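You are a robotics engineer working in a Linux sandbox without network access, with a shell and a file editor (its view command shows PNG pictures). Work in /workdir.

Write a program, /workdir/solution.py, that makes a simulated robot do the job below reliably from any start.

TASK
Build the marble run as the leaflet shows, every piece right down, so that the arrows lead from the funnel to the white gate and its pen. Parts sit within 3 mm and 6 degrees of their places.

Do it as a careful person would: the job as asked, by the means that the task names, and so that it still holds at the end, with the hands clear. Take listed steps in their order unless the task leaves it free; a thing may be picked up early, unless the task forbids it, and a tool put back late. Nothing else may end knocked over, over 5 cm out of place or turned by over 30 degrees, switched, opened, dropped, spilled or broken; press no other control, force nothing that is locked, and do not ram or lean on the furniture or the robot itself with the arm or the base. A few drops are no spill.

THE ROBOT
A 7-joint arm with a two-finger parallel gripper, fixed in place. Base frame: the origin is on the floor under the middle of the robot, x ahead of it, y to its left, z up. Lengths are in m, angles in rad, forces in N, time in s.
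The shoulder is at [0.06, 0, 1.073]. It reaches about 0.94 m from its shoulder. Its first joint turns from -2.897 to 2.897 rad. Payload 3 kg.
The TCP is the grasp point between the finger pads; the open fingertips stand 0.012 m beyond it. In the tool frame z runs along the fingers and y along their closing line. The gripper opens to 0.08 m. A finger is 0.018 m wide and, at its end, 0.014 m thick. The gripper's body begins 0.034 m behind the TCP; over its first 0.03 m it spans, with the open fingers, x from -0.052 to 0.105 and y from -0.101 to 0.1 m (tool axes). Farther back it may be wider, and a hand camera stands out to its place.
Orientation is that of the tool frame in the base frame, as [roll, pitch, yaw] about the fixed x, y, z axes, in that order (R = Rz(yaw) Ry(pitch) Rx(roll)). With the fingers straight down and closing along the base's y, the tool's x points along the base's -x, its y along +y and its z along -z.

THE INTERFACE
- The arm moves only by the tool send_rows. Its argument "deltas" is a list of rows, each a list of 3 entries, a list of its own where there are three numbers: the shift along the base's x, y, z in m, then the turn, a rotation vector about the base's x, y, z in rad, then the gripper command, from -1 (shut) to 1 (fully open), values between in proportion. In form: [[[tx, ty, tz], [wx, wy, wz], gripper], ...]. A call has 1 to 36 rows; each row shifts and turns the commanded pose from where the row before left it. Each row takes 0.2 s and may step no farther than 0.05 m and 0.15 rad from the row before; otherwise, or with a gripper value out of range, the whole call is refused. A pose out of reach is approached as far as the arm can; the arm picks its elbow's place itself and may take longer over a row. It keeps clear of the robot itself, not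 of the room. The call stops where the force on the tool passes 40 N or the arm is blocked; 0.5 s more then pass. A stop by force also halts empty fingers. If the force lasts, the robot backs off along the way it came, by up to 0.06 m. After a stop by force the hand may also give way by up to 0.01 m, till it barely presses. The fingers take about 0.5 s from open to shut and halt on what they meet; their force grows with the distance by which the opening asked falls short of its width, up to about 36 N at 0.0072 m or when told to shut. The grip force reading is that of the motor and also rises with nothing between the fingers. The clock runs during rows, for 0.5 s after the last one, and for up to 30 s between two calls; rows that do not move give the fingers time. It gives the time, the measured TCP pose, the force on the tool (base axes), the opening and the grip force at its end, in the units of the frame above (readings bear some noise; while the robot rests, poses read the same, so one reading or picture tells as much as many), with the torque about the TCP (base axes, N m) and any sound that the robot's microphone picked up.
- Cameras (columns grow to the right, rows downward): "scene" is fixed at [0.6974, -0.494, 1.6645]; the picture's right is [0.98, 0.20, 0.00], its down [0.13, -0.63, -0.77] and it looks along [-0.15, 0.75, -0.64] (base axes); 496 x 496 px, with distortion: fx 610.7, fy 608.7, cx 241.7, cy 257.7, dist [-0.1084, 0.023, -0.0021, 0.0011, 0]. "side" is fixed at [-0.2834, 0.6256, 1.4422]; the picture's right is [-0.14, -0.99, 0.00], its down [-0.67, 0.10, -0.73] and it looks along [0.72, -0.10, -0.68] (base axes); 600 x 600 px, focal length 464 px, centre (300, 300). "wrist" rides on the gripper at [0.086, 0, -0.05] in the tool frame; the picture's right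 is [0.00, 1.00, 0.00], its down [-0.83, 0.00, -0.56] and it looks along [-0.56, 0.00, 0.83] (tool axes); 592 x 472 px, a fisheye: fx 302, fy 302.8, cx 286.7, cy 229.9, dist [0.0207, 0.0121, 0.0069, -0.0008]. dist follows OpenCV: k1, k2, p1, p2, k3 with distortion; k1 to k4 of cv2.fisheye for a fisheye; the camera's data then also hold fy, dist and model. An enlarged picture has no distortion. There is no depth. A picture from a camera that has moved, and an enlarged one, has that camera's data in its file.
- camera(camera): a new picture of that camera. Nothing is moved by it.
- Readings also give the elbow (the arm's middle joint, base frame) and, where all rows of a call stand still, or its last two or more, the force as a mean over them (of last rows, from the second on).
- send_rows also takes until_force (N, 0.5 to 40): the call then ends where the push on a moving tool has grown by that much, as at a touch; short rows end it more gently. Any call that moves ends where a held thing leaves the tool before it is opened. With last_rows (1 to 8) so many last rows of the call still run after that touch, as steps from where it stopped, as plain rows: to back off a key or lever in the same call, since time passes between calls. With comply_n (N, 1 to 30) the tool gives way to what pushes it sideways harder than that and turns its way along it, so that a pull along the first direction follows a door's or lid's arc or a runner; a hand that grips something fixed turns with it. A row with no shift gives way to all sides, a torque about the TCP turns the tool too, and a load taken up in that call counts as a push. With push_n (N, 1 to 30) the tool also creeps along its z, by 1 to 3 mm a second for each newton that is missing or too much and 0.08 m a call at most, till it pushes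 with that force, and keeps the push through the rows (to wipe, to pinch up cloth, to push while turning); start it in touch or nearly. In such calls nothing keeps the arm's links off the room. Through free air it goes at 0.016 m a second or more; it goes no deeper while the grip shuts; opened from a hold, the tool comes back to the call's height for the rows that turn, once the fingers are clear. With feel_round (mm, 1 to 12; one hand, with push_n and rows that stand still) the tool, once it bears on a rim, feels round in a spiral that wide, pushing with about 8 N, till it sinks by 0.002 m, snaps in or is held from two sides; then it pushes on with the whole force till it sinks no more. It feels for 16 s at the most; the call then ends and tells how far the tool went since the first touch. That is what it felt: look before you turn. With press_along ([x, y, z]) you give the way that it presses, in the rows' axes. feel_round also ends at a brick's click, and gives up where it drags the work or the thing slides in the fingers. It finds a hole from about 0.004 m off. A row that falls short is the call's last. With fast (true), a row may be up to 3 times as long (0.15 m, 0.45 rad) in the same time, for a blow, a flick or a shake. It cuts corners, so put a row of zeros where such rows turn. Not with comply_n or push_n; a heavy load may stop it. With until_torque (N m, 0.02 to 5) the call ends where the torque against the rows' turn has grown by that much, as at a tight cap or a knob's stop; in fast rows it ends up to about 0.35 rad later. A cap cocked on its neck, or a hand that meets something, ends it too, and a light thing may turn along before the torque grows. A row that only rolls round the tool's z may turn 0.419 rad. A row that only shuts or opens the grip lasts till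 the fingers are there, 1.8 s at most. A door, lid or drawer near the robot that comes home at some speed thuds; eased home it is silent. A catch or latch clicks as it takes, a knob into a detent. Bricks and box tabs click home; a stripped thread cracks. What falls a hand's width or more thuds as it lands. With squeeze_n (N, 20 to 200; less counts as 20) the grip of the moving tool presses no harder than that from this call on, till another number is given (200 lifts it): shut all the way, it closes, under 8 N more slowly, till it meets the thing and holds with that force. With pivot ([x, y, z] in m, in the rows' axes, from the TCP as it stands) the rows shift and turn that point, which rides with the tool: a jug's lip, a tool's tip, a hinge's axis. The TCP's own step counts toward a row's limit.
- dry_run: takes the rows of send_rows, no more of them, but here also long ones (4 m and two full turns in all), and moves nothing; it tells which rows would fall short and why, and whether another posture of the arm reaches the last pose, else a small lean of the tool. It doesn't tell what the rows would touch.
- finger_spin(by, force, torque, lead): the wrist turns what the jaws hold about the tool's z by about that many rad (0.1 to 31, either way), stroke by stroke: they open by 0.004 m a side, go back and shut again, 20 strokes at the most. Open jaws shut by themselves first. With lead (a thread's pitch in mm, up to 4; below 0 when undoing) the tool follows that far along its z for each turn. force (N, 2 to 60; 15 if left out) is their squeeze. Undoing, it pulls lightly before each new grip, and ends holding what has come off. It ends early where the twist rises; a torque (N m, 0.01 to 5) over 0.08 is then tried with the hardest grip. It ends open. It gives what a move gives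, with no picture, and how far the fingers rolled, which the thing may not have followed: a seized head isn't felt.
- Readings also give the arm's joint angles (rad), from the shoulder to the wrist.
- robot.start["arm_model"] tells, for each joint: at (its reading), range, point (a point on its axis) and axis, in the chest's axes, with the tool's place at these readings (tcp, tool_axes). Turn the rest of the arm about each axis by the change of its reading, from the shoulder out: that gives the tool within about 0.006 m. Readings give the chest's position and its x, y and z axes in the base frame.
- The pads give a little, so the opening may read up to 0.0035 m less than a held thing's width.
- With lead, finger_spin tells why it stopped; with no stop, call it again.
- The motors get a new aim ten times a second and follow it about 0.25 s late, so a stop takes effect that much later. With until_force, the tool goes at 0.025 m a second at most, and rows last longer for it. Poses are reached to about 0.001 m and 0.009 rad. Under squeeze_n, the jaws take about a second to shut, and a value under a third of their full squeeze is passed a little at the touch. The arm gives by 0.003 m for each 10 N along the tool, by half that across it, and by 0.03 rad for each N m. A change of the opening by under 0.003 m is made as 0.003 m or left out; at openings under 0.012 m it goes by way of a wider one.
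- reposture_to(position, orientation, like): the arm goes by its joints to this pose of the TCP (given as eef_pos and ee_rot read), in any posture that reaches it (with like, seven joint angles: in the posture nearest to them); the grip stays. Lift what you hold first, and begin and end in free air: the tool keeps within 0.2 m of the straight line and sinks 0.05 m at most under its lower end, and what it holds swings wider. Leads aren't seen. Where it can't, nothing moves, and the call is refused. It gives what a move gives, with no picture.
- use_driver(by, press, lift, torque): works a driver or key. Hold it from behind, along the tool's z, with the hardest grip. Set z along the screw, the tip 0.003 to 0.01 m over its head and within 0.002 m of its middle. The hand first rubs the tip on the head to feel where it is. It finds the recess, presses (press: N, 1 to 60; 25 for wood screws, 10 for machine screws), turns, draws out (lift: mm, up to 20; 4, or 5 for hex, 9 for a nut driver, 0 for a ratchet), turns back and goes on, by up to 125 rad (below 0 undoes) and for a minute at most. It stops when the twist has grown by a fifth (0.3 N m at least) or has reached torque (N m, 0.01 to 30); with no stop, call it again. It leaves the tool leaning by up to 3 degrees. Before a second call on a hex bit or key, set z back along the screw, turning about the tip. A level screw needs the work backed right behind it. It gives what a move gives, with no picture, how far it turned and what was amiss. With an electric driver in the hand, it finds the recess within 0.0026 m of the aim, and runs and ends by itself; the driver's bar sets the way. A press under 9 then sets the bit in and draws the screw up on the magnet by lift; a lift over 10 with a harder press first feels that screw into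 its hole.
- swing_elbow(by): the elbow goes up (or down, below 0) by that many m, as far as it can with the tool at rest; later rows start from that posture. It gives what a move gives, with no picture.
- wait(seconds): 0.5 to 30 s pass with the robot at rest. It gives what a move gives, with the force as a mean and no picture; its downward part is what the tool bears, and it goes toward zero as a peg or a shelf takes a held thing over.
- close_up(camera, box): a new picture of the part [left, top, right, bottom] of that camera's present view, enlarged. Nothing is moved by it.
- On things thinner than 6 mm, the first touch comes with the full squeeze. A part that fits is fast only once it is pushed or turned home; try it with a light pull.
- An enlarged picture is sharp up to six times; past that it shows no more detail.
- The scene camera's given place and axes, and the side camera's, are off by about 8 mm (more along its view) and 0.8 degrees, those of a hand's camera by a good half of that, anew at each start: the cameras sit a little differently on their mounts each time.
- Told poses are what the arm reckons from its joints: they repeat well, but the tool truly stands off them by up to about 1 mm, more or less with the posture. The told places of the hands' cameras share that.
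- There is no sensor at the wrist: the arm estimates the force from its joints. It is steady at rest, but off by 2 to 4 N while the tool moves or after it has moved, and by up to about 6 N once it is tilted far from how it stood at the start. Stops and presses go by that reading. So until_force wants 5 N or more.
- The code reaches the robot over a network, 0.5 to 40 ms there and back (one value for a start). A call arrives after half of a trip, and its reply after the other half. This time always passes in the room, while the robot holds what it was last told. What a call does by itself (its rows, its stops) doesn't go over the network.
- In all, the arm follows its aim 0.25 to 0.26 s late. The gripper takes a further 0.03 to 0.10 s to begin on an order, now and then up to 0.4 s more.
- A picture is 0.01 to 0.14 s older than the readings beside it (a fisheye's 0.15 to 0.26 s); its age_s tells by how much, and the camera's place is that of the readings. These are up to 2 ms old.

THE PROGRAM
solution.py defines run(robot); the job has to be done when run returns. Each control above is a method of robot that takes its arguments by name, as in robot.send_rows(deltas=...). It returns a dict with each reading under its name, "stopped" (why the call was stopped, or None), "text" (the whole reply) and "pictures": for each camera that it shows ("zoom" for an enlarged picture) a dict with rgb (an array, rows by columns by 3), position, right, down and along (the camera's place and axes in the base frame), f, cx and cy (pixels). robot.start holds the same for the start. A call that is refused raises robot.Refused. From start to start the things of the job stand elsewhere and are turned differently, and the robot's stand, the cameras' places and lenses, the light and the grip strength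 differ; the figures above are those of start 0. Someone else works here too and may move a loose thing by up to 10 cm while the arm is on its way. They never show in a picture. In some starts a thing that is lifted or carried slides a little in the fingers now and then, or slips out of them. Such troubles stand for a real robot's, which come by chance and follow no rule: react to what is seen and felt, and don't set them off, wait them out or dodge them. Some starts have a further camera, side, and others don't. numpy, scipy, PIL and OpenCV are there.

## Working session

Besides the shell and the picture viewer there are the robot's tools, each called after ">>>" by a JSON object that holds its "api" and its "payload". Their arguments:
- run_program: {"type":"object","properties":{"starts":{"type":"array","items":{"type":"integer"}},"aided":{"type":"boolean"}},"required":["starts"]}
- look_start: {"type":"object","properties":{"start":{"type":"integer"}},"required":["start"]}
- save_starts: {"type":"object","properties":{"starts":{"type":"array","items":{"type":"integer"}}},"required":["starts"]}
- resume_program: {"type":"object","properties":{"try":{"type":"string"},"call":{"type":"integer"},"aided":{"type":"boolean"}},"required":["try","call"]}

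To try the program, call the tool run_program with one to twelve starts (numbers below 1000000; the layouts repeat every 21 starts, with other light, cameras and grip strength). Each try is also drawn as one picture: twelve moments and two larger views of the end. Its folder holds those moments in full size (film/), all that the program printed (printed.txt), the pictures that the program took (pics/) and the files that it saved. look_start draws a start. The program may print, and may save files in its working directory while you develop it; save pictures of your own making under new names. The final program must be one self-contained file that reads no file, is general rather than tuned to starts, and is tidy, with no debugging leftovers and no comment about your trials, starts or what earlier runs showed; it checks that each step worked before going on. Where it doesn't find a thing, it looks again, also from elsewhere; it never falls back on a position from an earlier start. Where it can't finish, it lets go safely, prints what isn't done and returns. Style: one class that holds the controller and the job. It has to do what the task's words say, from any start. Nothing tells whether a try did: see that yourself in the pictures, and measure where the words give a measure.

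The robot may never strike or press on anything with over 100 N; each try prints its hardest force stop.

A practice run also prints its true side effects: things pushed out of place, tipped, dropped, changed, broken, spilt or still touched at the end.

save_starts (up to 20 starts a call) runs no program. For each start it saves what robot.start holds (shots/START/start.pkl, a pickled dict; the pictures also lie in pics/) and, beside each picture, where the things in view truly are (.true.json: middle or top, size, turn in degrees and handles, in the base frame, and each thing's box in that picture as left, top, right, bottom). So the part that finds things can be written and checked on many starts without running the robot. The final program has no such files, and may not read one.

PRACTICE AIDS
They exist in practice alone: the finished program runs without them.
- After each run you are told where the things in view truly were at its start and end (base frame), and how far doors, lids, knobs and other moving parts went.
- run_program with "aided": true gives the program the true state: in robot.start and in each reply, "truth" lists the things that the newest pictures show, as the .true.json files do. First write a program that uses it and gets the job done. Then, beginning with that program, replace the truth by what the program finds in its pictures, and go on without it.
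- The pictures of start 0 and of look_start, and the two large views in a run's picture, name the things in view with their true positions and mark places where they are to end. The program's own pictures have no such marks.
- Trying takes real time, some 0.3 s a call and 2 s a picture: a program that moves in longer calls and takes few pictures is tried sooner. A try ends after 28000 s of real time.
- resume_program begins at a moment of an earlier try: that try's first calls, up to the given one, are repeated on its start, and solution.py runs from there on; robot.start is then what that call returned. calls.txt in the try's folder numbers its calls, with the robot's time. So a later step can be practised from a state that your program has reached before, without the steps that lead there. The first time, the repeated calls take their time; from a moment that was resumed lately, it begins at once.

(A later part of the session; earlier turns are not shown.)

```bash
cd /workdir && cat src/a_geometry.py src/b_camera.py src/c_fit.py
```

```text
"""Builds the marble run of the leaflet.

The hand's camera is calibrated on the room, and the base and the pieces are found by fitting
their shapes to its pictures. Each piece is then gripped, measured in the hand, felt down into
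its socket and checked by eye. A piece that lies on its side or is hard to reach is tilted or
set down on the way. After any setback the robot takes stock of the table and carries on from what
it finds. Poses are 4 x 4 matrices in the robot's base frame, in metres.
"""
from collections import Counter
from functools import lru_cache
from itertools import combinations, compress, islice, product
from types import SimpleNamespace

import cv2
import numpy as np
from numpy.linalg import inv, norm
from scipy import ndimage
from scipy.optimize import least_squares, linear_sum_assignment
from scipy.spatial import cKDTree
from scipy.spatial.transform import Rotation

# The leaflet's steps: colour, kind, place along the base in socket spacings (the pen is at +1),
# storey, and turn against the base. Unturned, an arrow points to the pen's end of the base and
# the gate opens into the pen.
LEAFLET = [
    ("blue", "tube", -1, 0, 0), ("blue", "tube", 0, 0, 0), ("white", "gate", 1, 0, 0),
    ("blue", "tube", -1, 1, 0), ("red", "chute", 0.5, 1, 0),
    ("green", "chute", -0.5, 2, 0), ("yellow", "tube", 1, 2, 0),
    ("orange", "chute", -0.5, 3, np.pi), ("yellow", "tube", 1, 3, 0),
    ("teal", "spire", -1, 4, 0), ("purple", "chute", 0.5, 4, np.pi),
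    ("yellow", "tube", 1, 5, 0),
    ("pink", "funnel", 1, 6, 0),
]
HUES = {"purple": 270, "green": 122, "red": 358, "orange": 23, "pink": 342, "teal": 170, "blue": 217, "yellow": 41}

# The tilts at which a piece can rest on the table.
RESTS = {"tube": np.radians([0, 90, 180]), "gate": np.radians([0, 90, 180]), "spire": np.radians([0, 90, 116.6]),
         "chute": np.radians([0, 90, -90, 180]), "funnel": np.radians([0, 61.5, 180])}

# Where the pads may meet a piece: x, z and width in mm, and how much worse that is than the best.
TUBE_GRIPS = [(0, 33, 32, 0), (0, 39, 32, 0.3), (0, 44, 32, 0.9), (0, 17, 32, 1), (0, 11, 32, 2)]
GRIPS = {"tube": TUBE_GRIPS, "gate": TUBE_GRIPS,
         "spire": [(0, 19.5, 32, 0), (0, 22.5, 32, 0.3)], "funnel": [(0, 38, 58, 0), (0, 42, 58, 0.5), (0, 4, 32, 3)],
         "chute": [(0, 21, 24, 0), (-18, 22, 24, 0.5), (18, 20, 24, 0.5), (-55, 35, 32, 2), (55, 35, 32, 2),
                   (-55, 46, 32, 3), (55, 44, 32, 2.5), (-55, 3.5, 32, 3), (-55, 1.5, 32, 4)]}

# The kit at its nominal size; its true scale is measured on the base.
SPACING = 0.110       # between sockets
STOREY = 0.036        # from piece to piece in a column
FIRST_FOOT = 0.011    # of the lowest pieces, over the base's underside
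SPIGOT = 0.009        # how deep a piece sinks into the one below
BOARD = 0.006         # thickness of the work board

X, Y, Z = np.eye(3)
FINGERS_DOWN = np.diag([-1.0, 1.0, -1.0, 1.0])
FULL_OPENING = 0.08
PLAY = 0.012          # by which the open fingers are wider than the piece
LINK = 0.055          # radius of the wrist and the forearm
MOST_LEAN = 1.15      # of the fingers from straight down
CELL = 0.002          # of the map of heights

# How well an outline agrees with the pictures if it is faintly like a thing, a sighting, a sure one.
FAINT, SEEN, SURE = 0.25, 0.36, 0.48


def changed(thing, **changes):
    return SimpleNamespace(**{**vars(thing), **changes})


# Rigid motions

def shift(vector):
    pose = np.eye(4)
    pose[:3, 3] = vector
    return pose


def turn(vector, about=(0, 0, 0)):
    pose = np.eye(4)
    pose[:3, :3] = cv2.Rodrigues(np.asarray(vector, float))[0]
    pose[:3, 3] = about - pose[:3, :3] @ about
    return pose


def frame(position, axes):
    pose = shift(position)
    pose[:3, :3] = Rotation.from_matrix(np.transpose(axes)).as_matrix()
    return pose


def moved(pose, points):
    """Points under a pose, or under each of a stack of poses."""
    origin = pose[..., None, :3, 3] if np.ndim(points) > 1 else pose[..., :3, 3]
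    return points @ np.swapaxes(pose[..., :3, :3], -1, -2) + origin


def turn_between(start, end):
    return Rotation.from_matrix(end[..., :3, :3] @ np.swapaxes(start[..., :3, :3], -1, -2)).as_rotvec()


def unit(vectors):
    return vectors / (norm(vectors, axis=-1, keepdims=True) + 1e-12)


def bearing(vectors):
    return np.arctan2(vectors[..., 1], vectors[..., 0])


def wrapped(angle, middle=0.0):
    return (angle - middle + np.pi) % (2 * np.pi) + middle - np.pi


def circle(count):
    return np.arange(count) * 2 * np.pi / count


def lean_and_yaw(tools):
    """Splits tool orientations into a yaw with the fingers down and a lean (rotation vector)."""
    along = tools[..., :3, 2]
    lean = unit(np.cross(-Z, along)) * np.arccos(np.clip(-along[..., 2:], -1, 1))
    return lean, bearing(Rotation.from_rotvec(-lean).apply(-tools[..., :3, 0]))


# Shapes, drawn in mm as quadrilaterals that run anticlockwise seen from outside

def skin(rings):
    rings = np.asarray(rings, float)
    corners = [rings[:-1, :-1], rings[:-1, 1:], rings[1:, 1:], rings[1:, :-1]]
    return np.stack(corners, 2).reshape(-1, 4, 3)


def lathe(profile, sides, x=0.0, start=0.0, end=2 * np.pi):
    angles = np.linspace(start, end, round(sides * (end - start) / (2 * np.pi)) + 1)
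    return skin([[(x + r * np.cos(a), r * np.sin(a), z) for a in angles] for r, z in profile])


def draw_kind(kind, fine):
    """A piece standing on z = 0. The rough drawing leaves out the chamfers."""
    sides = 40 if fine else 16
    foot = ([(11.9, 0), (13, 1.5)] if fine else [(12.6, 0)]) + [(13, 9), (16, 9)]
    rim = ([(16, 44.4), (15.4, 45)] if fine else [(16, 45)]) + [(13.8, 45)]
    tube = [(10.5, 0)] + foot + rim + [(13.8, 9), (10.5, 7), (10.5, 0)]
    if kind == "tube":
        return [lathe(tube, sides)]
    if kind == "spire":
        return [lathe([(0, 0)] + foot + [(16, 21), (2, 49), (0, 49)], sides)]
    if kind == "funnel":
        bowl = [(16, 17), (29, 31), (29, 43), (26.5, 43), (26.5, 32), (9.5, 17), (9.5, 0)]
        return [lathe([(9.5, 0)] + foot + bowl, sides)]
    if kind == "gate":
        sill, floor = [(0, 0)] + foot + [(16, 13)], [(13.8, 13), (0, 13)]
        lintel = [(16, 35)] + rim + [(13.8, 35)]
        left, right = np.radians([-90 - 37.5, -90 + 37.5])
        return [lathe(sill + lintel + floor, sides, 0, right, left + 2 * np.pi),
                lathe(sill + floor, sides, 0, left, right),
                lathe(lintel + lintel[:1], sides, 0, left, right)]
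    if kind == "chute":
        def sloped(x, y, z):
            return x, y, 21.4 + z - 0.075 * x
        section = [(-12, -8), (12, -8), (12, 8), (9.5, 8), (9.5, -5), (-9.5, -5), (-9.5, 8), (-12, 8), (-12, -8)]
        arrow = [[(-20, -1.4), (7, -1.4), (7, 1.4), (-20, 1.4)], [(7, -4.6), (20, 0), (7, 4.6), (7, 0)]]
        return [lathe([(0, 0)] + foot + rim + [(13.8, 20), (0, 20)], sides, -55), lathe(tube, sides, 55),
                skin([[sloped(x, y, z) for y, z in section] for x in (-45, 45)]),
                [[sloped(x, 12.2 * side, z) for x, z in outline[::-side]] for side in (-1, 1) for outline in arrow]]

    def corner(x, y, quarter):
        return [(x + 19.7 * np.cos(a), y + 19.7 * np.sin(a)) for a in np.radians(90 * quarter + np.arange(0, 91, 18))]

    def pen(out, z):
        bow = [(110 - (27 + out) * np.cos(a), -60 - (27 + out) * np.sin(a), z) for a in np.linspace(0, np.pi, 7)]
        return [(90 - out, -12, z)] + bow + [(130 + out, -12, z)]
    plate = (corner(120, 15, 0) + corner(-120, 15, 1) + corner(-120, -15, 2) + [(80.3, -34.7)]
             + corner(100, -70, 2) + corner(120, -70, 3) + [(139.7, 15)])
    hub = [(110, 0)] * len(plate)
    return ([skin([[(x, y, z) for x, y in ring] for ring, z in ((hub, 0), (plate, 0), (plate, 7), (hub, 7))]),
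             skin([pen(1.5, 7), pen(1.5, 19), pen(-1.5, 19), pen(-1.5, 7)])]
            + [lathe([(17, 7), (17, 20), (13.8, 20), (13.8, 7)], sides, x) for x in (-110, 0, 110)])


def cover(quads, gap):
    """Points all over the quadrilaterals, at most a gap apart."""
    points = []
    for a, b, c, d in quads:
        u = np.linspace(0, 1, int(max(norm(b - a), norm(c - d)) / gap) + 2)[:, None, None]
        v = np.linspace(0, 1, int(max(norm(d - a), norm(c - b)) / gap) + 2)[:, None]
        points.append(((a + (b - a) * u) * (1 - v) + (d + (c - d) * u) * v).reshape(-1, 3))
    return np.unique(np.concatenate(points).round(5), axis=0)


def make_shape(kind, fine):
    """A kind's faces, and short strokes along their edges with the two faces that meet there."""
    quads = np.concatenate(draw_kind(kind, fine)) / 1000
    normals = unit(np.cross(quads[:, 2] - quads[:, 0], quads[:, 3] - quads[:, 1]))
    edges = {}
    for face, quad in enumerate(quads.round(6).tolist()):
        for a, b in zip(quad, quad[1:] + quad[:1]):
            if a != b:
                edges.setdefault((*min(a, b), *max(a, b)), []).append(face)
    strokes, faces = [], []
    for ends, shared in edges.items():
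        a, b = np.reshape(ends, (2, 3))
        count = max(1, round(norm(b - a) / (0.002 if fine else 0.005)))
        strokes += [a + (b - a) * [[i], [i + 1]] / count for i in range(count)]
        faces += [(shared[0], shared[-1])] * count
    one, other = np.transpose(faces)
    return SimpleNamespace(quads=quads, normals=normals, strokes=np.stack(strokes, 1), one=one, other=other,
                           sharp=(one == other) | ((normals[one] * normals[other]).sum(1) < 0.85))


def window_of(gate):
    """The gate's shape with none but the strokes round its window."""
    points = gate.strokes.mean(0)
    keep = (abs(points[:, 2] - 0.024) < 0.0115) & (abs(bearing(points) + np.pi / 2) < np.radians(38))
    return changed(gate, strokes=gate.strokes[:, keep], one=gate.one[keep], other=gate.other[keep],
                   sharp=gate.sharp[keep])


KINDS = ("base", "chute", "funnel", "spire", "gate", "tube")
ROUGH = {kind: make_shape(kind, False) for kind in KINDS}
FINE = {kind: make_shape(kind, True) for kind in KINDS}
WINDOW = {**FINE, "gate": window_of(FINE["gate"])}
SURFACE = {kind: cover(ROUGH[kind].quads, 0.003) for kind in KINDS}
MIDDLE = 0.024 * Z


def hand_blocks(opening):
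    """The fingers, the gripper's body, the wrist and what is fixed to them, as blocks of two
    rectangles each, in the tool frame. The camera's block comes last."""
    def block(*levels):
        return [[(x0, y0, z), (x1, y0, z), (x1, y1, z), (x0, y1, z)] for x0, x1, y0, y1, z in levels]
    half = 500 * opening
    finger = np.array([block((-9, 9, half, half + 14.5, 12), (-9, 9, half, half + 14.5, -6)),
                       block((-9, 9, half + 8, half + 15, -6), (-11, 11, half + 13, half + 27, -24)),
                       block((-11, 11, half + 13, half + 27, -24), (-11, 11, half + 13, half + 27, -36))])
    camera = [[(106, y, -65), (86, y, -79), (72, y, -59), (92, y, -45)] for y in (-15, 15)]
    return np.concatenate([finger, finger * [1, -1, 1], [
        block((-20, 20, -102, 102, -34), (-32, 32, -102, 102, -105)),
        block((-45, 45, -90, 90, -110), (-45, 45, -90, 90, -150)),
        block((-52, -27, -17, 17, -43), (-52, -27, -17, 17, -83)),
        block((25, 30, -7, 7, -82), (75, 80, -7, 7, -62)), camera]]) / 1000


def block_faces(block):
    return np.concatenate([block, skin(block[:, [0, 1, 2, 3, 0]])])


@lru_cache
def hand_points(opening):
    return np.concatenate([cover(block_faces(block), 0.007 if index < 6 else 0.016)
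                           for index, block in enumerate(hand_blocks(opening))])


# The hand's camera

def make_view(picture):
    told = frame(picture["position"], [picture[axis] for axis in ("right", "down", "along")])
    return SimpleNamespace(rgb=picture["rgb"], told=told, pose=told, dist=picture.get("dist"),
                           focal=np.array([picture["f"], picture.get("fy", picture["f"])]),
                           centre=np.array([picture["cx"], picture["cy"]]) - 0.5)


def stretch(view, angle):
    """The fisheye's radius at an angle off its axis, over that angle."""
    return np.polyval([*view.dist[::-1], 1], np.minimum(angle, 1.6) ** 2)


def project(view, points):
    local = (points - view.pose[:3, 3]) @ view.pose[:3, :3]
    if view.dist is None:
        return local[..., :2] / np.maximum(local[..., 2:], 0.001) * view.focal + view.centre
    across = np.hypot(local[..., :1], local[..., 1:2]) + 1e-9
    angle = np.arctan2(across, local[..., 2:])
    return local[..., :2] * (angle * stretch(view, angle) / across) * view.focal + view.centre


def rays(view, pixels):
    """The pixels' directions in the camera's own frame."""
    flat = (pixels - view.centre) / view.focal
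    radius = norm(flat, axis=-1, keepdims=True)
    angle = np.arctan(radius)
    if view.dist is not None:
        for _ in range(8):
            angle = radius / stretch(view, angle)
    return np.concatenate([unit(flat) * np.sin(angle), np.cos(angle)], -1)


def sample(image, pixels):
    """The image at these pixels; zero outside it."""
    flat = np.reshape(pixels, (-1, 2)).astype(np.float32)
    padded = np.pad(flat, ((0, 1024 - len(flat) % 1024), (0, 0))).reshape(-1, 1024, 2)
    values = cv2.remap(image, padded, None, cv2.INTER_LINEAR).reshape(-1, *image.shape[2:])
    return values[:len(flat)].reshape(pixels.shape[:-1] + image.shape[2:])


def crossings(eye, points, quads):
    """How far beyond each point its line of sight crosses each quadrilateral; infinite for a miss."""
    corners, sight = (quads - eye).astype(np.float32), (points - eye).astype(np.float32)
    normals = np.cross(corners[:, 2] - corners[:, 0], corners[:, 3] - corners[:, 1])
    offsets = (corners[:, 0] * normals).sum(1)
    walls = np.cross(corners, np.roll(corners, -1, 1) - corners) * np.copysign(1, offsets)[:, None, None]
    inside = (sight @ walls.transpose(1, 2, 0) >= 0).all(0)
    return np.where(inside, (offsets / (sight @ normals.T + 1e-20) - 1) * norm(sight, axis=1)[:, None], np.inf)


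def open_sight(view, mount, opening):
    """The part of a picture that shows neither the hand nor the lens's dark corners."""
    height, width = view.rgb.shape[:2]
    sight = rays(view, np.stack(np.meshgrid(np.arange(1.5, width, 4), np.arange(1.5, height, 4)), -1))
    hand = np.concatenate([block_faces(block) for block in hand_blocks(opening)[:7]])
    free = np.isinf(crossings(mount[:3, 3], moved(mount, sight.reshape(-1, 3)), hand)).all(1).reshape(sight.shape[:2])
    free = cv2.erode((free & (sight[..., 2] > 0.47)).astype(np.uint8), np.ones((3, 3)))
    return cv2.resize(free, (width, height), interpolation=cv2.INTER_NEAREST)


def match_views(views):
    """Spots that two views share: the numbers of both views, and the spot's ray in each."""
    sift, spots, pairs = cv2.SIFT_create(1500, contrastThreshold=0.015, enable_precise_upscale=True), [], []
    for view in views:
        keys, looks = sift.detectAndCompute(cv2.cvtColor(view.rgb, cv2.COLOR_RGB2GRAY), view.free)
        spots.append((rays(view, np.array([key.pt for key in keys])), np.sqrt(looks / looks.sum(1, keepdims=True))))
    for i, j in combinations(range(len(views)), 2):
        apart = 1 - spots[i][1] @ spots[j][1].T
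        nearest, best = apart.argmin(1), np.partition(apart, 1, axis=1)
        sure = np.flatnonzero((best[:, 0] < 0.55 * best[:, 1]) & (apart.argmin(0)[nearest] == np.arange(len(apart))))
        pairs += [((i, j), (spots[i][0][k], spots[j][0][nearest[k]])) for k in sure]
    return map(np.array, zip(*pairs))


def calibrate(views):
    """How the camera truly sits against its told place, and the room's spots that show it."""
    numbers, sights = match_views(views)
    told = np.array([view.told for view in views])

    def lines(x):
        poses = (told @ shift(x[:3]) @ turn(x[3:]))[numbers]
        return poses[..., :3, 3].swapaxes(0, 1), (poses[..., :3, :3] @ sights[..., None])[..., 0].swapaxes(0, 1)

    def misses(x):
        (here, there), (a, b) = lines(x)
        planes = np.cross(there - here, [a, b])
        return (planes[0] * b).sum(1) / (norm(planes, axis=(0, 2)) + 1e-9)
    x = np.zeros(6)
    for noise in (0.01, 0.003, 0.001):
        x = least_squares(misses, x, loss="cauchy", f_scale=noise, x_scale=0.01).x
    (here, there), (a, b) = lines(x)
    across = np.cross(a, b)
    depth = (np.cross(there - here, b) * across).sum(1) / ((across ** 2).sum(1) + 1e-12)
    good = (abs(misses(x)) < 0.0025) & (norm(across, axis=1) > 0.2) & (depth > 0.1)
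    return shift(x[:3]) @ turn(x[3:]), (here + a * depth[:, None])[good]


def overlay(views, images, points):
    """What each view's image holds at these points; NaN where the view doesn't show them."""
    layers = []
    for view, image in zip(views, images):
        pixels = project(view, points)
        layers.append(sample(image, pixels).astype(np.float32))
        layers[-1][sample(view.free, pixels) == 0] = np.nan
    return np.array(layers)


def middling(layers):
    """The median of the layers that aren't NaN; zero where all are."""
    count = np.isfinite(layers).sum(0, keepdims=True)
    ranks = np.concatenate([(count - 1) // 2, count // 2])
    return np.nan_to_num(np.take_along_axis(np.sort(layers, 0), ranks, 0).mean(0))


# Fitting shapes to pictures. A thing has a kind, a pose and a scale.

def sized(thing):
    return thing.pose @ np.diag([thing.scale] * 3 + [1])


def surface(thing):
    return moved(sized(thing), SURFACE[thing.kind])


def middle(thing):
    return moved(sized(thing), MIDDLE)


def mark_edges(view):
    """Adds the picture's smoothed tones, and its edges' strengths and (doubled) angles."""
    tones = cv2.GaussianBlur(np.sqrt(view.rgb + np.float32(5)), (0, 0), 0.8)
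    right, down = cv2.Sobel(tones, -1, 1, 0), cv2.Sobel(tones, -1, 0, 1)
    power = (right ** 2 + down ** 2).sum(2)
    grain = max(float(np.median(power[view.free > 0])), 0.3)
    view.tones, view.strength = tones / grain ** 0.5, power / (power + 6 * grain)
    view.angles = np.dstack([(right ** 2 - down ** 2).sum(2), (2 * right * down).sum(2)])
    view.angles /= (power + 6 * grain)[..., None]
    return view


def outline(things, eye, others=(), shapes=FINE):
    """The things' edges that show from the eye, as short strokes: two ends x strokes x 3. An edge
    just in front of a parallel face of the same thing doesn't show."""
    sides, strokes = [], []
    for thing in [*things, *others]:
        shape, pose = shapes[thing.kind], sized(thing)
        front = ((moved(inv(pose), eye) - shape.quads[:, 0]) * shape.normals).sum(1) > 0
        sides.append((shape, pose, front, moved(pose, shape.quads[front])))
    for shape, pose, front, own in sides[:len(things)]:
        edge = (front[shape.one] != front[shape.other]) | (shape.sharp & front[shape.one])
        lines = moved(pose, shape.strokes[:, edge])
        faces = np.where(front[shape.one], shape.one, shape.other)[edge]
        parallel = shape.normals[faces] @ shape.normals[front].T > 0.9
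        beyond = crossings(eye, lines.mean(0), own)
        lines = lines[:, ~((beyond < -0.0003) | (parallel & (beyond > 0.001) & (beyond < 0.01))).any(1)]
        for quads in (side[3] for side in sides if side[3] is not own):
            corners = unit(quads.reshape(-1, 3) - eye)
            hidden = unit(lines[0] - eye) @ corners.mean(0) >= (corners @ corners.mean(0)).min()
            if hidden.any():
                hidden[hidden] = crossings(eye, lines[:, hidden].mean(0), quads).min(1) < -0.0003
                lines = lines[:, ~hidden]
        strokes.append(lines)
    return np.concatenate(strokes, 1)


def draw(view, strokes):
    """The strokes' pixels, normals and lengths in a picture; no length where it doesn't show them."""
    starts, ends = project(view, strokes)
    pixels, ways = (starts + ends) / 2, ends - starts
    return pixels, unit(ways)[:, ::-1] * [1, -1], norm(ways, axis=1) * sample(view.free, pixels)


def agreement(things, views, shifts=np.zeros((1, 3)), others=(), shapes=FINE, doubt=30):
    """How well the outline runs along the pictures' edges (up to 1), for each shift of the things.
    An outline of which fewer pixels show than the doubt counts for little."""
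    total, length = np.zeros(len(shifts)), doubt
    for view in views:
        strokes = outline(things, view.pose[:3, 3], others, shapes)
        pixels, normals, lengths = draw(view, strokes)
        rates = (project(view, strokes[0] + 1e-4 * np.eye(3)[:, None]) - project(view, strokes[0])) / 1e-4
        found = sample(view.angles, np.float32(pixels) + np.tensordot(np.float32(shifts), np.float32(rates), 1))
        wanted = lengths * [np.cos(2 * bearing(normals)), np.sin(2 * bearing(normals))]
        total, length = total + found.reshape(len(shifts), -1) @ wanted.T.ravel(), length + lengths.sum()
    return total / length


def nearest_edges(view, pixels, normals, reach):
    """How far along its normal each pixel lies from an edge within about that reach, and a weight."""
    steps = np.arange(-round(2.5 * reach) - 1.5, round(2.5 * reach) + 2, 0.5)
    tones = sample(view.tones, pixels[:, None] + normals[:, None] * steps[:, None])
    slope = norm(tones[:, 2:] - tones[:, :-2], axis=2)
    before, here, after, steps = slope[:, :-2], slope[:, 1:-1], slope[:, 2:], steps[2:-2]
    trust = (here > before) * (here >= after) * here ** 2 / (here ** 2 + 0.15)
    best = np.arange(len(pixels)), (trust * here ** 0.3 * np.exp(-0.5 * (steps / reach) ** 2)).argmax(1)
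    bend = np.minimum(before - 2 * here + after, -1e-6)
    miss = steps[best[1]] + np.clip(0.25 * (before - after) / bend, -0.5, 0.5)[best]
    return miss, trust[best] / (1 + (miss / reach) ** 2) ** 2


def fit(things, views, motion, spread, slack, others=()):
    """The parameters x, about as large as spread at most, for which motion(x, view) lays the
    things' outline on the pictures' edges. At first these may lie off it by slack (m)."""
    x = np.zeros(len(spread))
    for stage in (1, 0.5, 0.25, 0.1):
        seen = [(view, outline(things, moved(inv(motion(x, view)), view.pose[:3, 3]), others)) for view in views]
        for _ in range(3):
            stiffness, pull = np.eye(len(x)), -x / spread
            for view, strokes in seen:
                now = moved(motion(x, view), strokes)
                pixels, normals, lengths = draw(view, now)
                if lengths.sum() > 20:
                    zoom = view.focal[0] / np.average(norm(now[0] - view.pose[:3, 3], axis=1), weights=lengths)
                    miss, weight = nearest_edges(view, pixels, normals, max(stage * slack * zoom, 0.8))
                    nudges = np.array([motion(x + nudge, view) for nudge in 0.001 * np.diag(spread)])
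                    effect = ((project(view, moved(nudges, strokes[0])) - project(view, now[0])) * normals).sum(2)
                    weighted = 0.15 * weight * lengths * effect / 0.001
                    stiffness, pull = stiffness + weighted @ effect.T / 0.001, pull + weighted @ miss
            x += np.linalg.solve(stiffness, pull) * spread
    return x


def fit_motion(things, views, slack, turns, others=()):
    """The rigid motion that fits things to pictures; turns: how far they may be off about x, y, z."""
    centre = np.mean([middle(thing) for thing in things], 0)

    def motion(x, _view=None):
        return shift(x[:3]) @ turn(x[3:], centre)
    return motion(fit(things, views, motion, np.array([slack] * 3 + list(turns)), slack, others))


def fit_camera(base, views, slack):
    """Fits the camera's seat, the kit's scale and the base's pose together. Gives the change of the seat."""
    centre = base.pose[:3, 3]

    def resized(x):
        return changed(base, pose=shift(x[6:9]) @ turn(x[9:12], centre) @ base.pose, scale=base.scale + x[12])

    def seat(x):
        return shift(x[:3]) @ turn(x[3:6])

    def motion(x, view):
        return view.pose @ inv(view.pose @ seat(x)) @ sized(resized(x)) @ inv(sized(base))
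    x = fit([base], views, motion, np.array([0.01] * 9 + [0.002, 0.002, 0.1, 0.1]), slack)
    vars(base).update(vars(resized(x)))
    return seat(x)


def grid(*steps):
    """All points with these x, y and z."""
    return np.stack(np.meshgrid(*steps, indexing="ij"), -1).reshape(-1, 3)


def around(reach, gap):
    return np.arange(-round(reach / gap), round(reach / gap) + 1) * gap


def coarse(view, point, pixel):
    """A smaller copy of a view, whose pixels are that wide (m) at the point."""
    factor = min(1.0, norm(point - view.pose[:3, 3]) / pixel / view.focal[0])
    rgb, free = (cv2.resize(image, None, None, factor, factor, cv2.INTER_AREA) for image in (view.rgb, view.free))
    return mark_edges(changed(view, rgb=rgb, free=free, focal=view.focal * factor,
                              centre=(view.centre + 0.5) * factor - 0.5))


def best_of(guesses, views, shifts, others=(), shapes=ROUGH):
    """The guess that agrees best with the pictures, under the best of the shifts."""
    scores = np.array([agreement([guess], views, shifts, others, shapes) for guess in guesses])
    which, way = np.unravel_index(scores.argmax(), scores.shape)
    return changed(guesses[which], pose=shift(shifts[way]) @ guesses[which].pose, score=scores.max())
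```

```bash
cd /workdir && cat src/c_find.py src/c_hold.py
```

```text
# Finding the board, the base and the pieces

def plan_view(views, images, pose, half, gap):
    """Points over a rectangle of the pose's x-y plane, and what most of the images hold there."""
    xs, ys = around(half[0], gap), around(half[1], gap)
    points = moved(pose, grid(xs, ys, [0])).reshape(len(xs), len(ys), 3)
    return points, middling(overlay(views, images, points))


def find_level(views, near):
    """The height at which the views agree best on what lies round a point."""
    images = [cv2.GaussianBlur(np.log(view.rgb + np.float32(10)), (0, 0), 2) for view in views]

    def discord(rise):
        layers = overlay(views, images, near + grid(around(0.25, 0.006), around(0.25, 0.006), [rise]))
        return np.nanmean(abs(layers - middling(layers)))
    return near[2] + min(around(0.15, 0.003), key=discord)


def find_board(views, near):
    """The pale blue board at a point's height: its pose (x away from the robot) and half sizes."""
    points, rgb = plan_view(views, [view.rgb for view in views], shift(near), (0.6, 0.6), 0.003)
    blueness = np.clip(128 + 200 * (rgb[..., 2] - rgb[..., 0]) / (rgb[..., 2] + rgb[..., 0] + 1), 60, 135)
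    close = (norm(points - near, axis=2) < 0.3) & rgb.any(2)
    limit = cv2.threshold(blueness[close].astype(np.uint8), 0, 1, cv2.THRESH_OTSU)[0]
    patches = ndimage.label(ndimage.binary_opening((blueness > limit) & rgb.any(2), iterations=7))[0]
    patch = patches == 1 + np.bincount(patches[close])[1:].argmax()
    spots = points[ndimage.binary_fill_holes(patch)]

    def bounds(yaw):
        return np.percentile(moved(turn(-yaw * Z), spots), [1, 99], axis=0)
    yaw = min(bearing(spots.mean(0)) + around(0.78, 0.01), key=lambda yaw: np.ptp(bounds(yaw), 0)[:2].prod())
    return SimpleNamespace(pose=turn(yaw * Z) @ shift(bounds(yaw).mean(0)), half=np.ptp(bounds(yaw), 0)[:2] * 0.515)


def facing(views, point, count):
    """The nearest views that show most of what is round a point."""
    points = point + grid(around(0.02, 0.02), around(0.02, 0.02), [0])
    showing = [view for view in views if sample(view.free, project(view, points)).mean() > 0.7]
    return sorted(showing, key=lambda view: norm(point - view.pose[:3, 3]) / view.focal[0])[:count]


def likely_places(points, likeness, kind):
    """Poses at which a kind's footprint covers most of a plan view's likeness, the best first."""
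    gap, heading = norm(points[1, 0] - points[0, 0]), bearing(points[1, 0] - points[0, 0])
    yaws = circle(72 if kind in ("base", "chute") else 1)
    half, matches = int(norm(SURFACE[kind][:, :2], axis=1).max() / gap) + 1, []
    for yaw in yaws:
        footprint = np.zeros((2 * half + 1, 2 * half + 1), np.float32)
        footprint[tuple((moved(turn(yaw * Z), SURFACE[kind])[:, :2] / gap + half + 0.5).astype(int).T)] = 1
        matches.append(cv2.filter2D(likeness, -1, footprint, borderType=cv2.BORDER_CONSTANT))
    match, way = np.max(matches, 0), np.argmax(matches, 0)
    while match.max() > 1:
        cell = np.unravel_index(match.argmax(), match.shape)
        yield shift(points[cell]) @ turn((heading + yaws[way[cell]]) * Z)
        match[norm(points - points[cell], axis=2) < 0.02] = 0


def find_base(views, board):
    """The base, roughly: a dark grey plate on the board."""
    points, rgb = plan_view(views, [view.rgb for view in views], board.pose, board.half + 0.05, 0.004)
    dark = np.clip(1 - rgb.max(2) / np.median(rgb.max(2)) - np.ptp(rgb, 2) / (rgb.max(2) + 1), 0, 0.25)
    pose = next(likely_places(points, dark, "base"), board.pose)
    guesses = [SimpleNamespace(colour="grey", kind="base", pose=pose @ turn((flip + yaw) * Z), scale=1 + more)
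               for flip, yaw, more in product(circle(2), around(0.09, 0.03), around(0.12, 0.03))]
    views = [coarse(view, pose[:3, 3], 0.002) for view in facing(views, pose[:3, 3], 6)]
    base = best_of(guesses, views, grid(around(0.018, 0.003), around(0.018, 0.003), [-0.005]))
    return best_of([base], views, grid(around(0.004, 0.002), around(0.004, 0.002), around(0.016, 0.002)))


def tone(points, views):
    """The prevailing colour at these points."""
    return middling(overlay(views, [view.rgb for view in views], points).reshape(-1, 3)) + 1


def colour_miss(rgb, colour):
    """How unlike a named colour these tones are, taken against grey; up to 1 is alike."""
    hue, saturation, _ = np.moveaxis(cv2.cvtColor(np.float32(rgb).reshape(-1, 1, 3), cv2.COLOR_RGB2HSV)
                                     .reshape(rgb.shape), -1, 0)
    if colour == "white":
        return saturation / 0.3
    return np.hypot(wrapped(np.radians(hue - HUES[colour])) / 0.45, np.maximum(0.35 - saturation, 0) / 0.15)


def resting(piece, place, tilt, yaw, spin=0.0, pitch=0.0):
    """The piece at rest with its middle over a place: spun about its axis, tilted and turned."""
    attitude = turn(yaw * Z) @ turn(pitch * Y) @ turn(tilt * X) @ turn(spin * Z)
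    piece = changed(piece, pose=attitude @ shift(-piece.scale * MIDDLE))
    return changed(piece, pose=shift(place - surface(piece)[:, 2].min() * Z) @ piece.pose)


def spun(piece, angle):
    return changed(piece, pose=piece.pose @ turn(angle * Z))


def find_window(gate, views, others):
    """The gate, spun so that its window lies where the pictures show it."""
    return max((spun(gate, spin) for spin in circle(120)),
               key=lambda guess: agreement([guess], views, others=others, shapes=WINDOW, doubt=150)[0])


def recognise(piece, spot, heading, views, others, propped=False):
    """The piece as it best explains the pictures near a spot on the table, with its score. For a
    chute, the heading is about that of its length. Propped on other things, it may lie anyhow."""
    views = facing(views, spot + MIDDLE, 7)
    small, guesses = [coarse(view, spot, 0.0018 if propped else 0.0014) for view in views[:5]], []
    tilts, pitches, rises, gap = RESTS[piece.kind], [0], [0, BOARD, 2 * BOARD], 0.0025
    if propped:
        tilts, pitches = (circle(12), around(0.44, 0.11)) if piece.kind == "chute" else (circle(24)[:13], [0])
        rises, gap = np.arange(0, 0.045, 0.004), 0.0035
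    shifts = grid(around(0.0175, gap), around(0.0175, gap), rises)
    for tilt in tilts:
        if piece.kind == "chute":
            yaws = heading + around(0.21, 28 * gap) + circle(2)[:, None]
        else:
            yaws = circle(24).reshape(4, 6) if np.sin(tilt) > 0.1 else [[0]]
        for near in yaws:
            poses = [resting(piece, spot, tilt, yaw, 0, pitch) for yaw, pitch in product(near, pitches)]
            guess = best_of(poses, small, shifts)
            if piece.kind == "gate":
                guess = best_of([spun(guess, spin) for spin in circle(16)], small, grid(*[around(0.002, 0.002)] * 3))
            guesses.append(changed(guess, score=agreement([guess], small, others=others, shapes=ROUGH)[0]))
    guesses = sorted(guesses, key=lambda guess: -guess.score)[:6]
    fits = [refit(guess, views, others) for guess in guesses if guess.score > max(0.8 * guesses[0].score, 0.3)]
    return max(fits, key=lambda found: found.score + 0.04 * found.pose[2, 2], default=guesses[0])


def sighting(things, views, others=()):
    """The things' agreement with the pictures, less what the grain round about would give as well."""
    scores = agreement(things, views, grid(*[[0, -0.008, 0.008]] * 2, [0]), others)
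    return scores[0] - 0.5 * max(np.percentile(scores, 30), 0)


def refit(piece, views, others, slack=0.003):
    """The piece, fitted to the pictures from its present pose, with its score."""
    piece = changed(piece, pose=fit_motion([piece], views, slack, (0.05, 0.05, 0.1), others) @ piece.pose)
    coincides = within(0.002, nearby(others, middle(piece)), surface(piece)).mean() > 0.5
    return changed(piece, score=0 if coincides else sighting([piece], views, others))


def polish(piece, views, others):
    """A last, fine fit. It begins with a search, as edges close together are easily mistaken."""
    tilts = around(2, 1) * (0.006 if piece.kind == "chute" else 0.015)
    guesses = [changed(piece, pose=turn(tilt, middle(piece)) @ piece.pose) for tilt in grid(tilts, tilts, [0])]
    return refit(best_of(guesses, views, grid(*[around(0.0009, 0.0003)] * 3), others, FINE), views, others, 0.0003)


def find_slid(piece, tool, view, others):
    """A held piece at its pose or, if the picture shows it better so, slid and tipped between the pads."""
    sight, across, fits = unit((tool - view.pose)[:3, 3]), tool[:3, 1], []
    slides = grid(around(0.022, 0.0007), around(0.001, 0.0005), [0]) @ [np.cross(across, sight), across, sight]
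    tipped = [turn(tilt * across, tool[:3, 3]) @ piece.pose for tilt in around(0.56, 0.04)]
    for pixel in (0.0008, 0.0015):
        small = [coarse(view, tool[:3, 3], pixel)]
        guesses = [best_of([changed(piece, pose=shift(depth * sight) @ pose) for pose in tipped], small, slides)
                   for depth in 0.006 + around(0.016, 0.002)]
        guesses.sort(key=lambda guess: -guess.score)
        fits += [refit(refit(guess, small, others, 0.002), [view], others, 0.0007) for guess in guesses[:3]]
    slid, same = max(fits, key=lambda found: found.score), refit(piece, [view], others, 0.0015)
    return polish(slid if slid.score > same.score + 0.03 else same, [view], others)


def find_askew(piece, views, others):
    """The piece at its pose or, if the pictures show it better so, askew on its socket's rim."""
    pitch = 0.1 if piece.kind == "chute" else 0.4
    guesses = [changed(piece, pose=piece.pose @ turn(tilt, SPIGOT * Z))
               for tilt in grid(around(0.4, 0.1), around(pitch, pitch / 4), [0])]
    shifts = grid(around(0.012, 0.002), around(0.012, 0.002), 0.006 + around(0.008, 0.002))
    small = [coarse(view, middle(piece), 0.001) for view in views]
    askew, same = refit(best_of(guesses, small, shifts, others), views, others), refit(piece, views, others)
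    return askew if askew.score > same.score + 0.03 else same


def busy(view):
    """Where a picture has edges of all directions close together."""
    return cv2.GaussianBlur(view.strength, (0, 0), 7) - norm(cv2.GaussianBlur(view.angles, (0, 0), 7), axis=2)


def core(piece):
    return middle(piece) + grid(*[around(0.008, 0.002)] * 3)


def colour_misses(piece, views, grey, colours):
    """How unlike each of these colours the piece looks, allowing for views in which it is hidden."""
    tones = np.array([tone(core(piece), [view]) for view in views]) / grey
    return np.array([np.percentile(colour_miss(tones, colour), 35, method="lower") for colour in colours])


def within(gap, things, points):
    """Which points lie within a gap of the things; seen from above, if the points have no height."""
    taken = np.concatenate([np.empty((0, 3)), *map(surface, things)])[:, :points.shape[-1]]
    return cKDTree(taken).query(points, distance_upper_bound=gap)[0] < gap


def own_score(piece, views, others):
    """The piece's score on those edges alone that the other things don't account for."""
    views = [changed(view, angles=view.angles.copy()) for view in views]
    for view in views if others else ():
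        width = max(5, round(0.003 * view.focal[0] / norm(middle(piece) - view.pose[:3, 3])))
        strokes = project(view, outline(others, view.pose[:3, 3])).clip(-9999, 9999).round().astype(np.int32)
        cv2.polylines(view.angles, strokes.transpose(1, 0, 2).copy(), False, (0, 0), width - 1)
    return sighting([piece], views, others)


def seen_past(view, things):
    """A copy of a view that leaves out what these things hide."""
    free = view.free.copy()
    for thing in things:
        for quad in project(view, moved(sized(thing), ROUGH[thing.kind].quads)):
            cv2.fillConvexPoly(free, quad.round().astype(np.int32), 0)
    return changed(view, free=free)


def nearby(things, point):
    return [thing for thing in things if norm(middle(thing) - point) < (0.25 if thing.kind == "base" else 0.15)]


def search_places(pieces, places, views, grey, known, taken, propped):
    """Looks for pieces of one kind at these places, and pairs what it finds with them by colour."""
    finds, pairs = [], []
    for place in places:
        spot, heading = place[:3, 3] - MIDDLE, bearing(place[:3, 0])
        found = recognise(pieces[0], spot, heading, views, nearby(known, spot), propped)
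        showing = facing(views, middle(found), 7)
        if found.score < FAINT or not showing or within(0.002, taken, core(found)[:, :2]).any():
            continue
        apart = [not within(0.002, [other], core(found)[:, :2]).any() for other in finds]
        found.score = own_score(found, showing, nearby([*known, *compress(finds, apart)], spot))
        found.miss = colour_misses(found, showing, grey, [piece.colour for piece in pieces])
        to_beat = max([FAINT] + [other.score for other, clear in zip(finds, apart) if not clear])
        if found.score > to_beat and found.miss.min() < 1:
            finds = [*compress(finds, apart), found]
            worth = np.array([(other.miss < 1) * (other.score - 0.2 * other.miss ** 2) for other in finds])
            pairs = [(finds[i], pieces[j]) for i, j in zip(*linear_sum_assignment(-worth)) if worth[i, j]]
        if sum(other.score > 0.5 for other, _ in pairs) == len(pieces):
            break
    return pairs


def find_pieces(wanted, views, board, grey, known, propped=False):
    """Looks for the wanted pieces on and round the board, and gives a pose and a score to those that
    show. If they may be propped, it also looks on top of known things of other colours."""
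    level, half = board.pose @ shift([0.05, 0, MIDDLE[2] - BOARD]), board.half + (0.17, 0.22)
    views = [seen_past(view, [thing for thing in known if thing.pose[2, 3] > level[2, 3]]) for view in views]
    points, rgb = plan_view(views, [view.rgb for view in views], level, half, 0.004)
    edges, known = plan_view(views, [busy(view) for view in views], level, half, 0.004)[1], list(known)
    for kind in KINDS:
        pieces, places = [piece for piece in wanted if piece.kind == kind], []
        counts = Counter(piece.colour for piece in pieces)
        taken = [thing for thing in known if thing.colour in counts or not propped]
        for colour, count in counts.items():
            likeness = cv2.GaussianBlur(edges * np.exp(-colour_miss(rgb / grey, colour) ** 4), (0, 0), 1)
            likeness -= 0.8 * ndimage.grey_opening(ndimage.grey_closing(likeness, 3), 19)    # too wide for a piece
            likeness *= ~within(0.006, taken, points[..., :2])
            ranked = islice(likely_places(points, likeness, kind), 5 * count + (0 if propped else 10))
            places += [(rank / count, pose) for rank, pose in enumerate(ranked)]
        places = [pose for _, pose in sorted(places, key=lambda place: place[0])]
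        for found, piece in search_places(pieces, places, views, grey, known, taken, propped):
            piece.pose, piece.score = found.pose, found.score
            known.append(piece)


def find_clutter(spots, board):
    """Points on the tall things behind the board, with the leaflet's whole sheet and a margin."""
    spots = moved(inv(board.pose), spots)
    spots = spots[(spots > (board.half[0], -0.75, 0.02)).all(1) & (spots < (0.6, 0.75, 0.35)).all(1)]
    spots = spots[cKDTree(spots).query_ball_point(spots, 0.03, return_length=True) > 4]
    points = (spots[spots[:, 2] > 0.055, None] + grid(*[around(0.01, 0.005)] * 2, [0])).reshape(-1, 3)
    if len(spots) > 20:
        terms = np.c_[spots[:, 1:], np.ones(len(spots))]
        triples = np.random.default_rng(0).integers(len(spots), size=(300, 3))
        planes = np.linalg.pinv(terms[triples]) @ spots[triples, :1]
        on = max(abs((terms @ planes)[..., 0] - spots[:, 0]) < 0.005, key=np.sum)
        plane = np.linalg.pinv(terms[on]) @ spots[on, 0]
        breadth = np.arange(spots[on, 1].min() - 0.08, spots[on, 1].max() + 0.08, 0.003)
        sheet = grid(breadth, np.arange(0, 0.3, 0.003), [1])
        points = np.concatenate([points[points[:, 0] < points[:, 1:] @ plane[:2] + plane[2] - 0.02],
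                                 points[(points[:, 1] < sheet[0, 0]) | (points[:, 1] > sheet[-1, 0])],
                                 np.c_[sheet @ plane, sheet[:, :2]]])
    return moved(board.pose, points)


# Holding a piece. A hold is the tool's pose in the piece's frame.

def spin_of(piece):
    """How far a lying piece is spun about its axis, as resting() takes it."""
    return 0.0 if piece.kind == "chute" else np.pi / 2 - bearing(piece.pose[2, :3])


def rest_of(piece):
    """The resting tilt that the piece is nearest to."""
    return min(RESTS[piece.kind],
               key=lambda tilt: norm(resting(piece, Z, tilt, 0, spin_of(piece)).pose[2, :3] - piece.pose[2, :3]))


def from_above(tools):
    """At which poses the fingers point downward and close about level."""
    return (-tools[:, 2, 2] > np.cos(MOST_LEAN)) & (abs(tools[:, 2, 1]) < 0.4)


def above(tool, height):
    """The pose from which the open fingers come down round a piece."""
    return shift(height * unit(Z - tool[2, 1] * tool[:3, 1])) @ tool


def all_holds(piece):
    """The holds that come from above, their widths and their flaws."""
    ways = np.array([turn((spin - spin_of(piece)) * Z) @ FINGERS_DOWN @ turn(tilt * Y)
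                     for spin, tilt in product(circle(24), circle(72))])
    ways = ways[from_above(piece.pose @ ways)]
    grips = list(product(GRIPS[piece.kind], ((0.003, 0), (0.007, 0.6))))
    holds = [shift(piece.scale * np.array([x, 0, z]) / 1000) @ ways @ shift(-on_pad * Z)
             for (x, z, _, _), (on_pad, _) in grips]
    facts = [(piece.scale * width / 1000, flaw + more) for (_, _, width, flaw), (_, more) in grips]
    return np.concatenate(holds), *np.repeat(facts, len(ways), 0).T


def rubs_column(piece, holds, width):
    """With which holds the fingertips would meet the column that the piece goes into."""
    tips = moved(holds, hand_blocks(width)[[0, 3], 0].reshape(-1, 3))[..., 2].min(1)
    on_trough = (piece.kind == "chute") & (abs(holds[:, 0, 3]) < 0.035)
    return ~on_trough & (tips < piece.scale * SPIGOT - 0.0012)


def fits_hand(piece, holds, width, poses):
    """With which holds only the pads touch the piece, and the fingers can rise from it at these poses."""
    points, fits = moved(inv(holds), piece.scale * SURFACE[piece.kind][::5]), np.ones(len(holds), bool)
    ups = [unit((pose @ holds)[:, None, 2, :3] * (1, 0, 1)) for pose in poses]
    swept = np.concatenate([points] + [points - rise * up for up in ups for rise in (0.012, 0.024)], 1)
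    for index, block in enumerate(hand_blocks(width + 0.007)):
        low, high, near = block.min((0, 1)) - 0.003, block.max((0, 1)) + 0.003, swept if index < 6 else points
        fits &= ~((near > low) & (near < high)).all(2).any(1)
    return fits


def columns(step):
    """The columns that the piece of a step stands in."""
    return sorted({np.floor(LEAFLET[step][2]), np.ceil(LEAFLET[step][2])})
```

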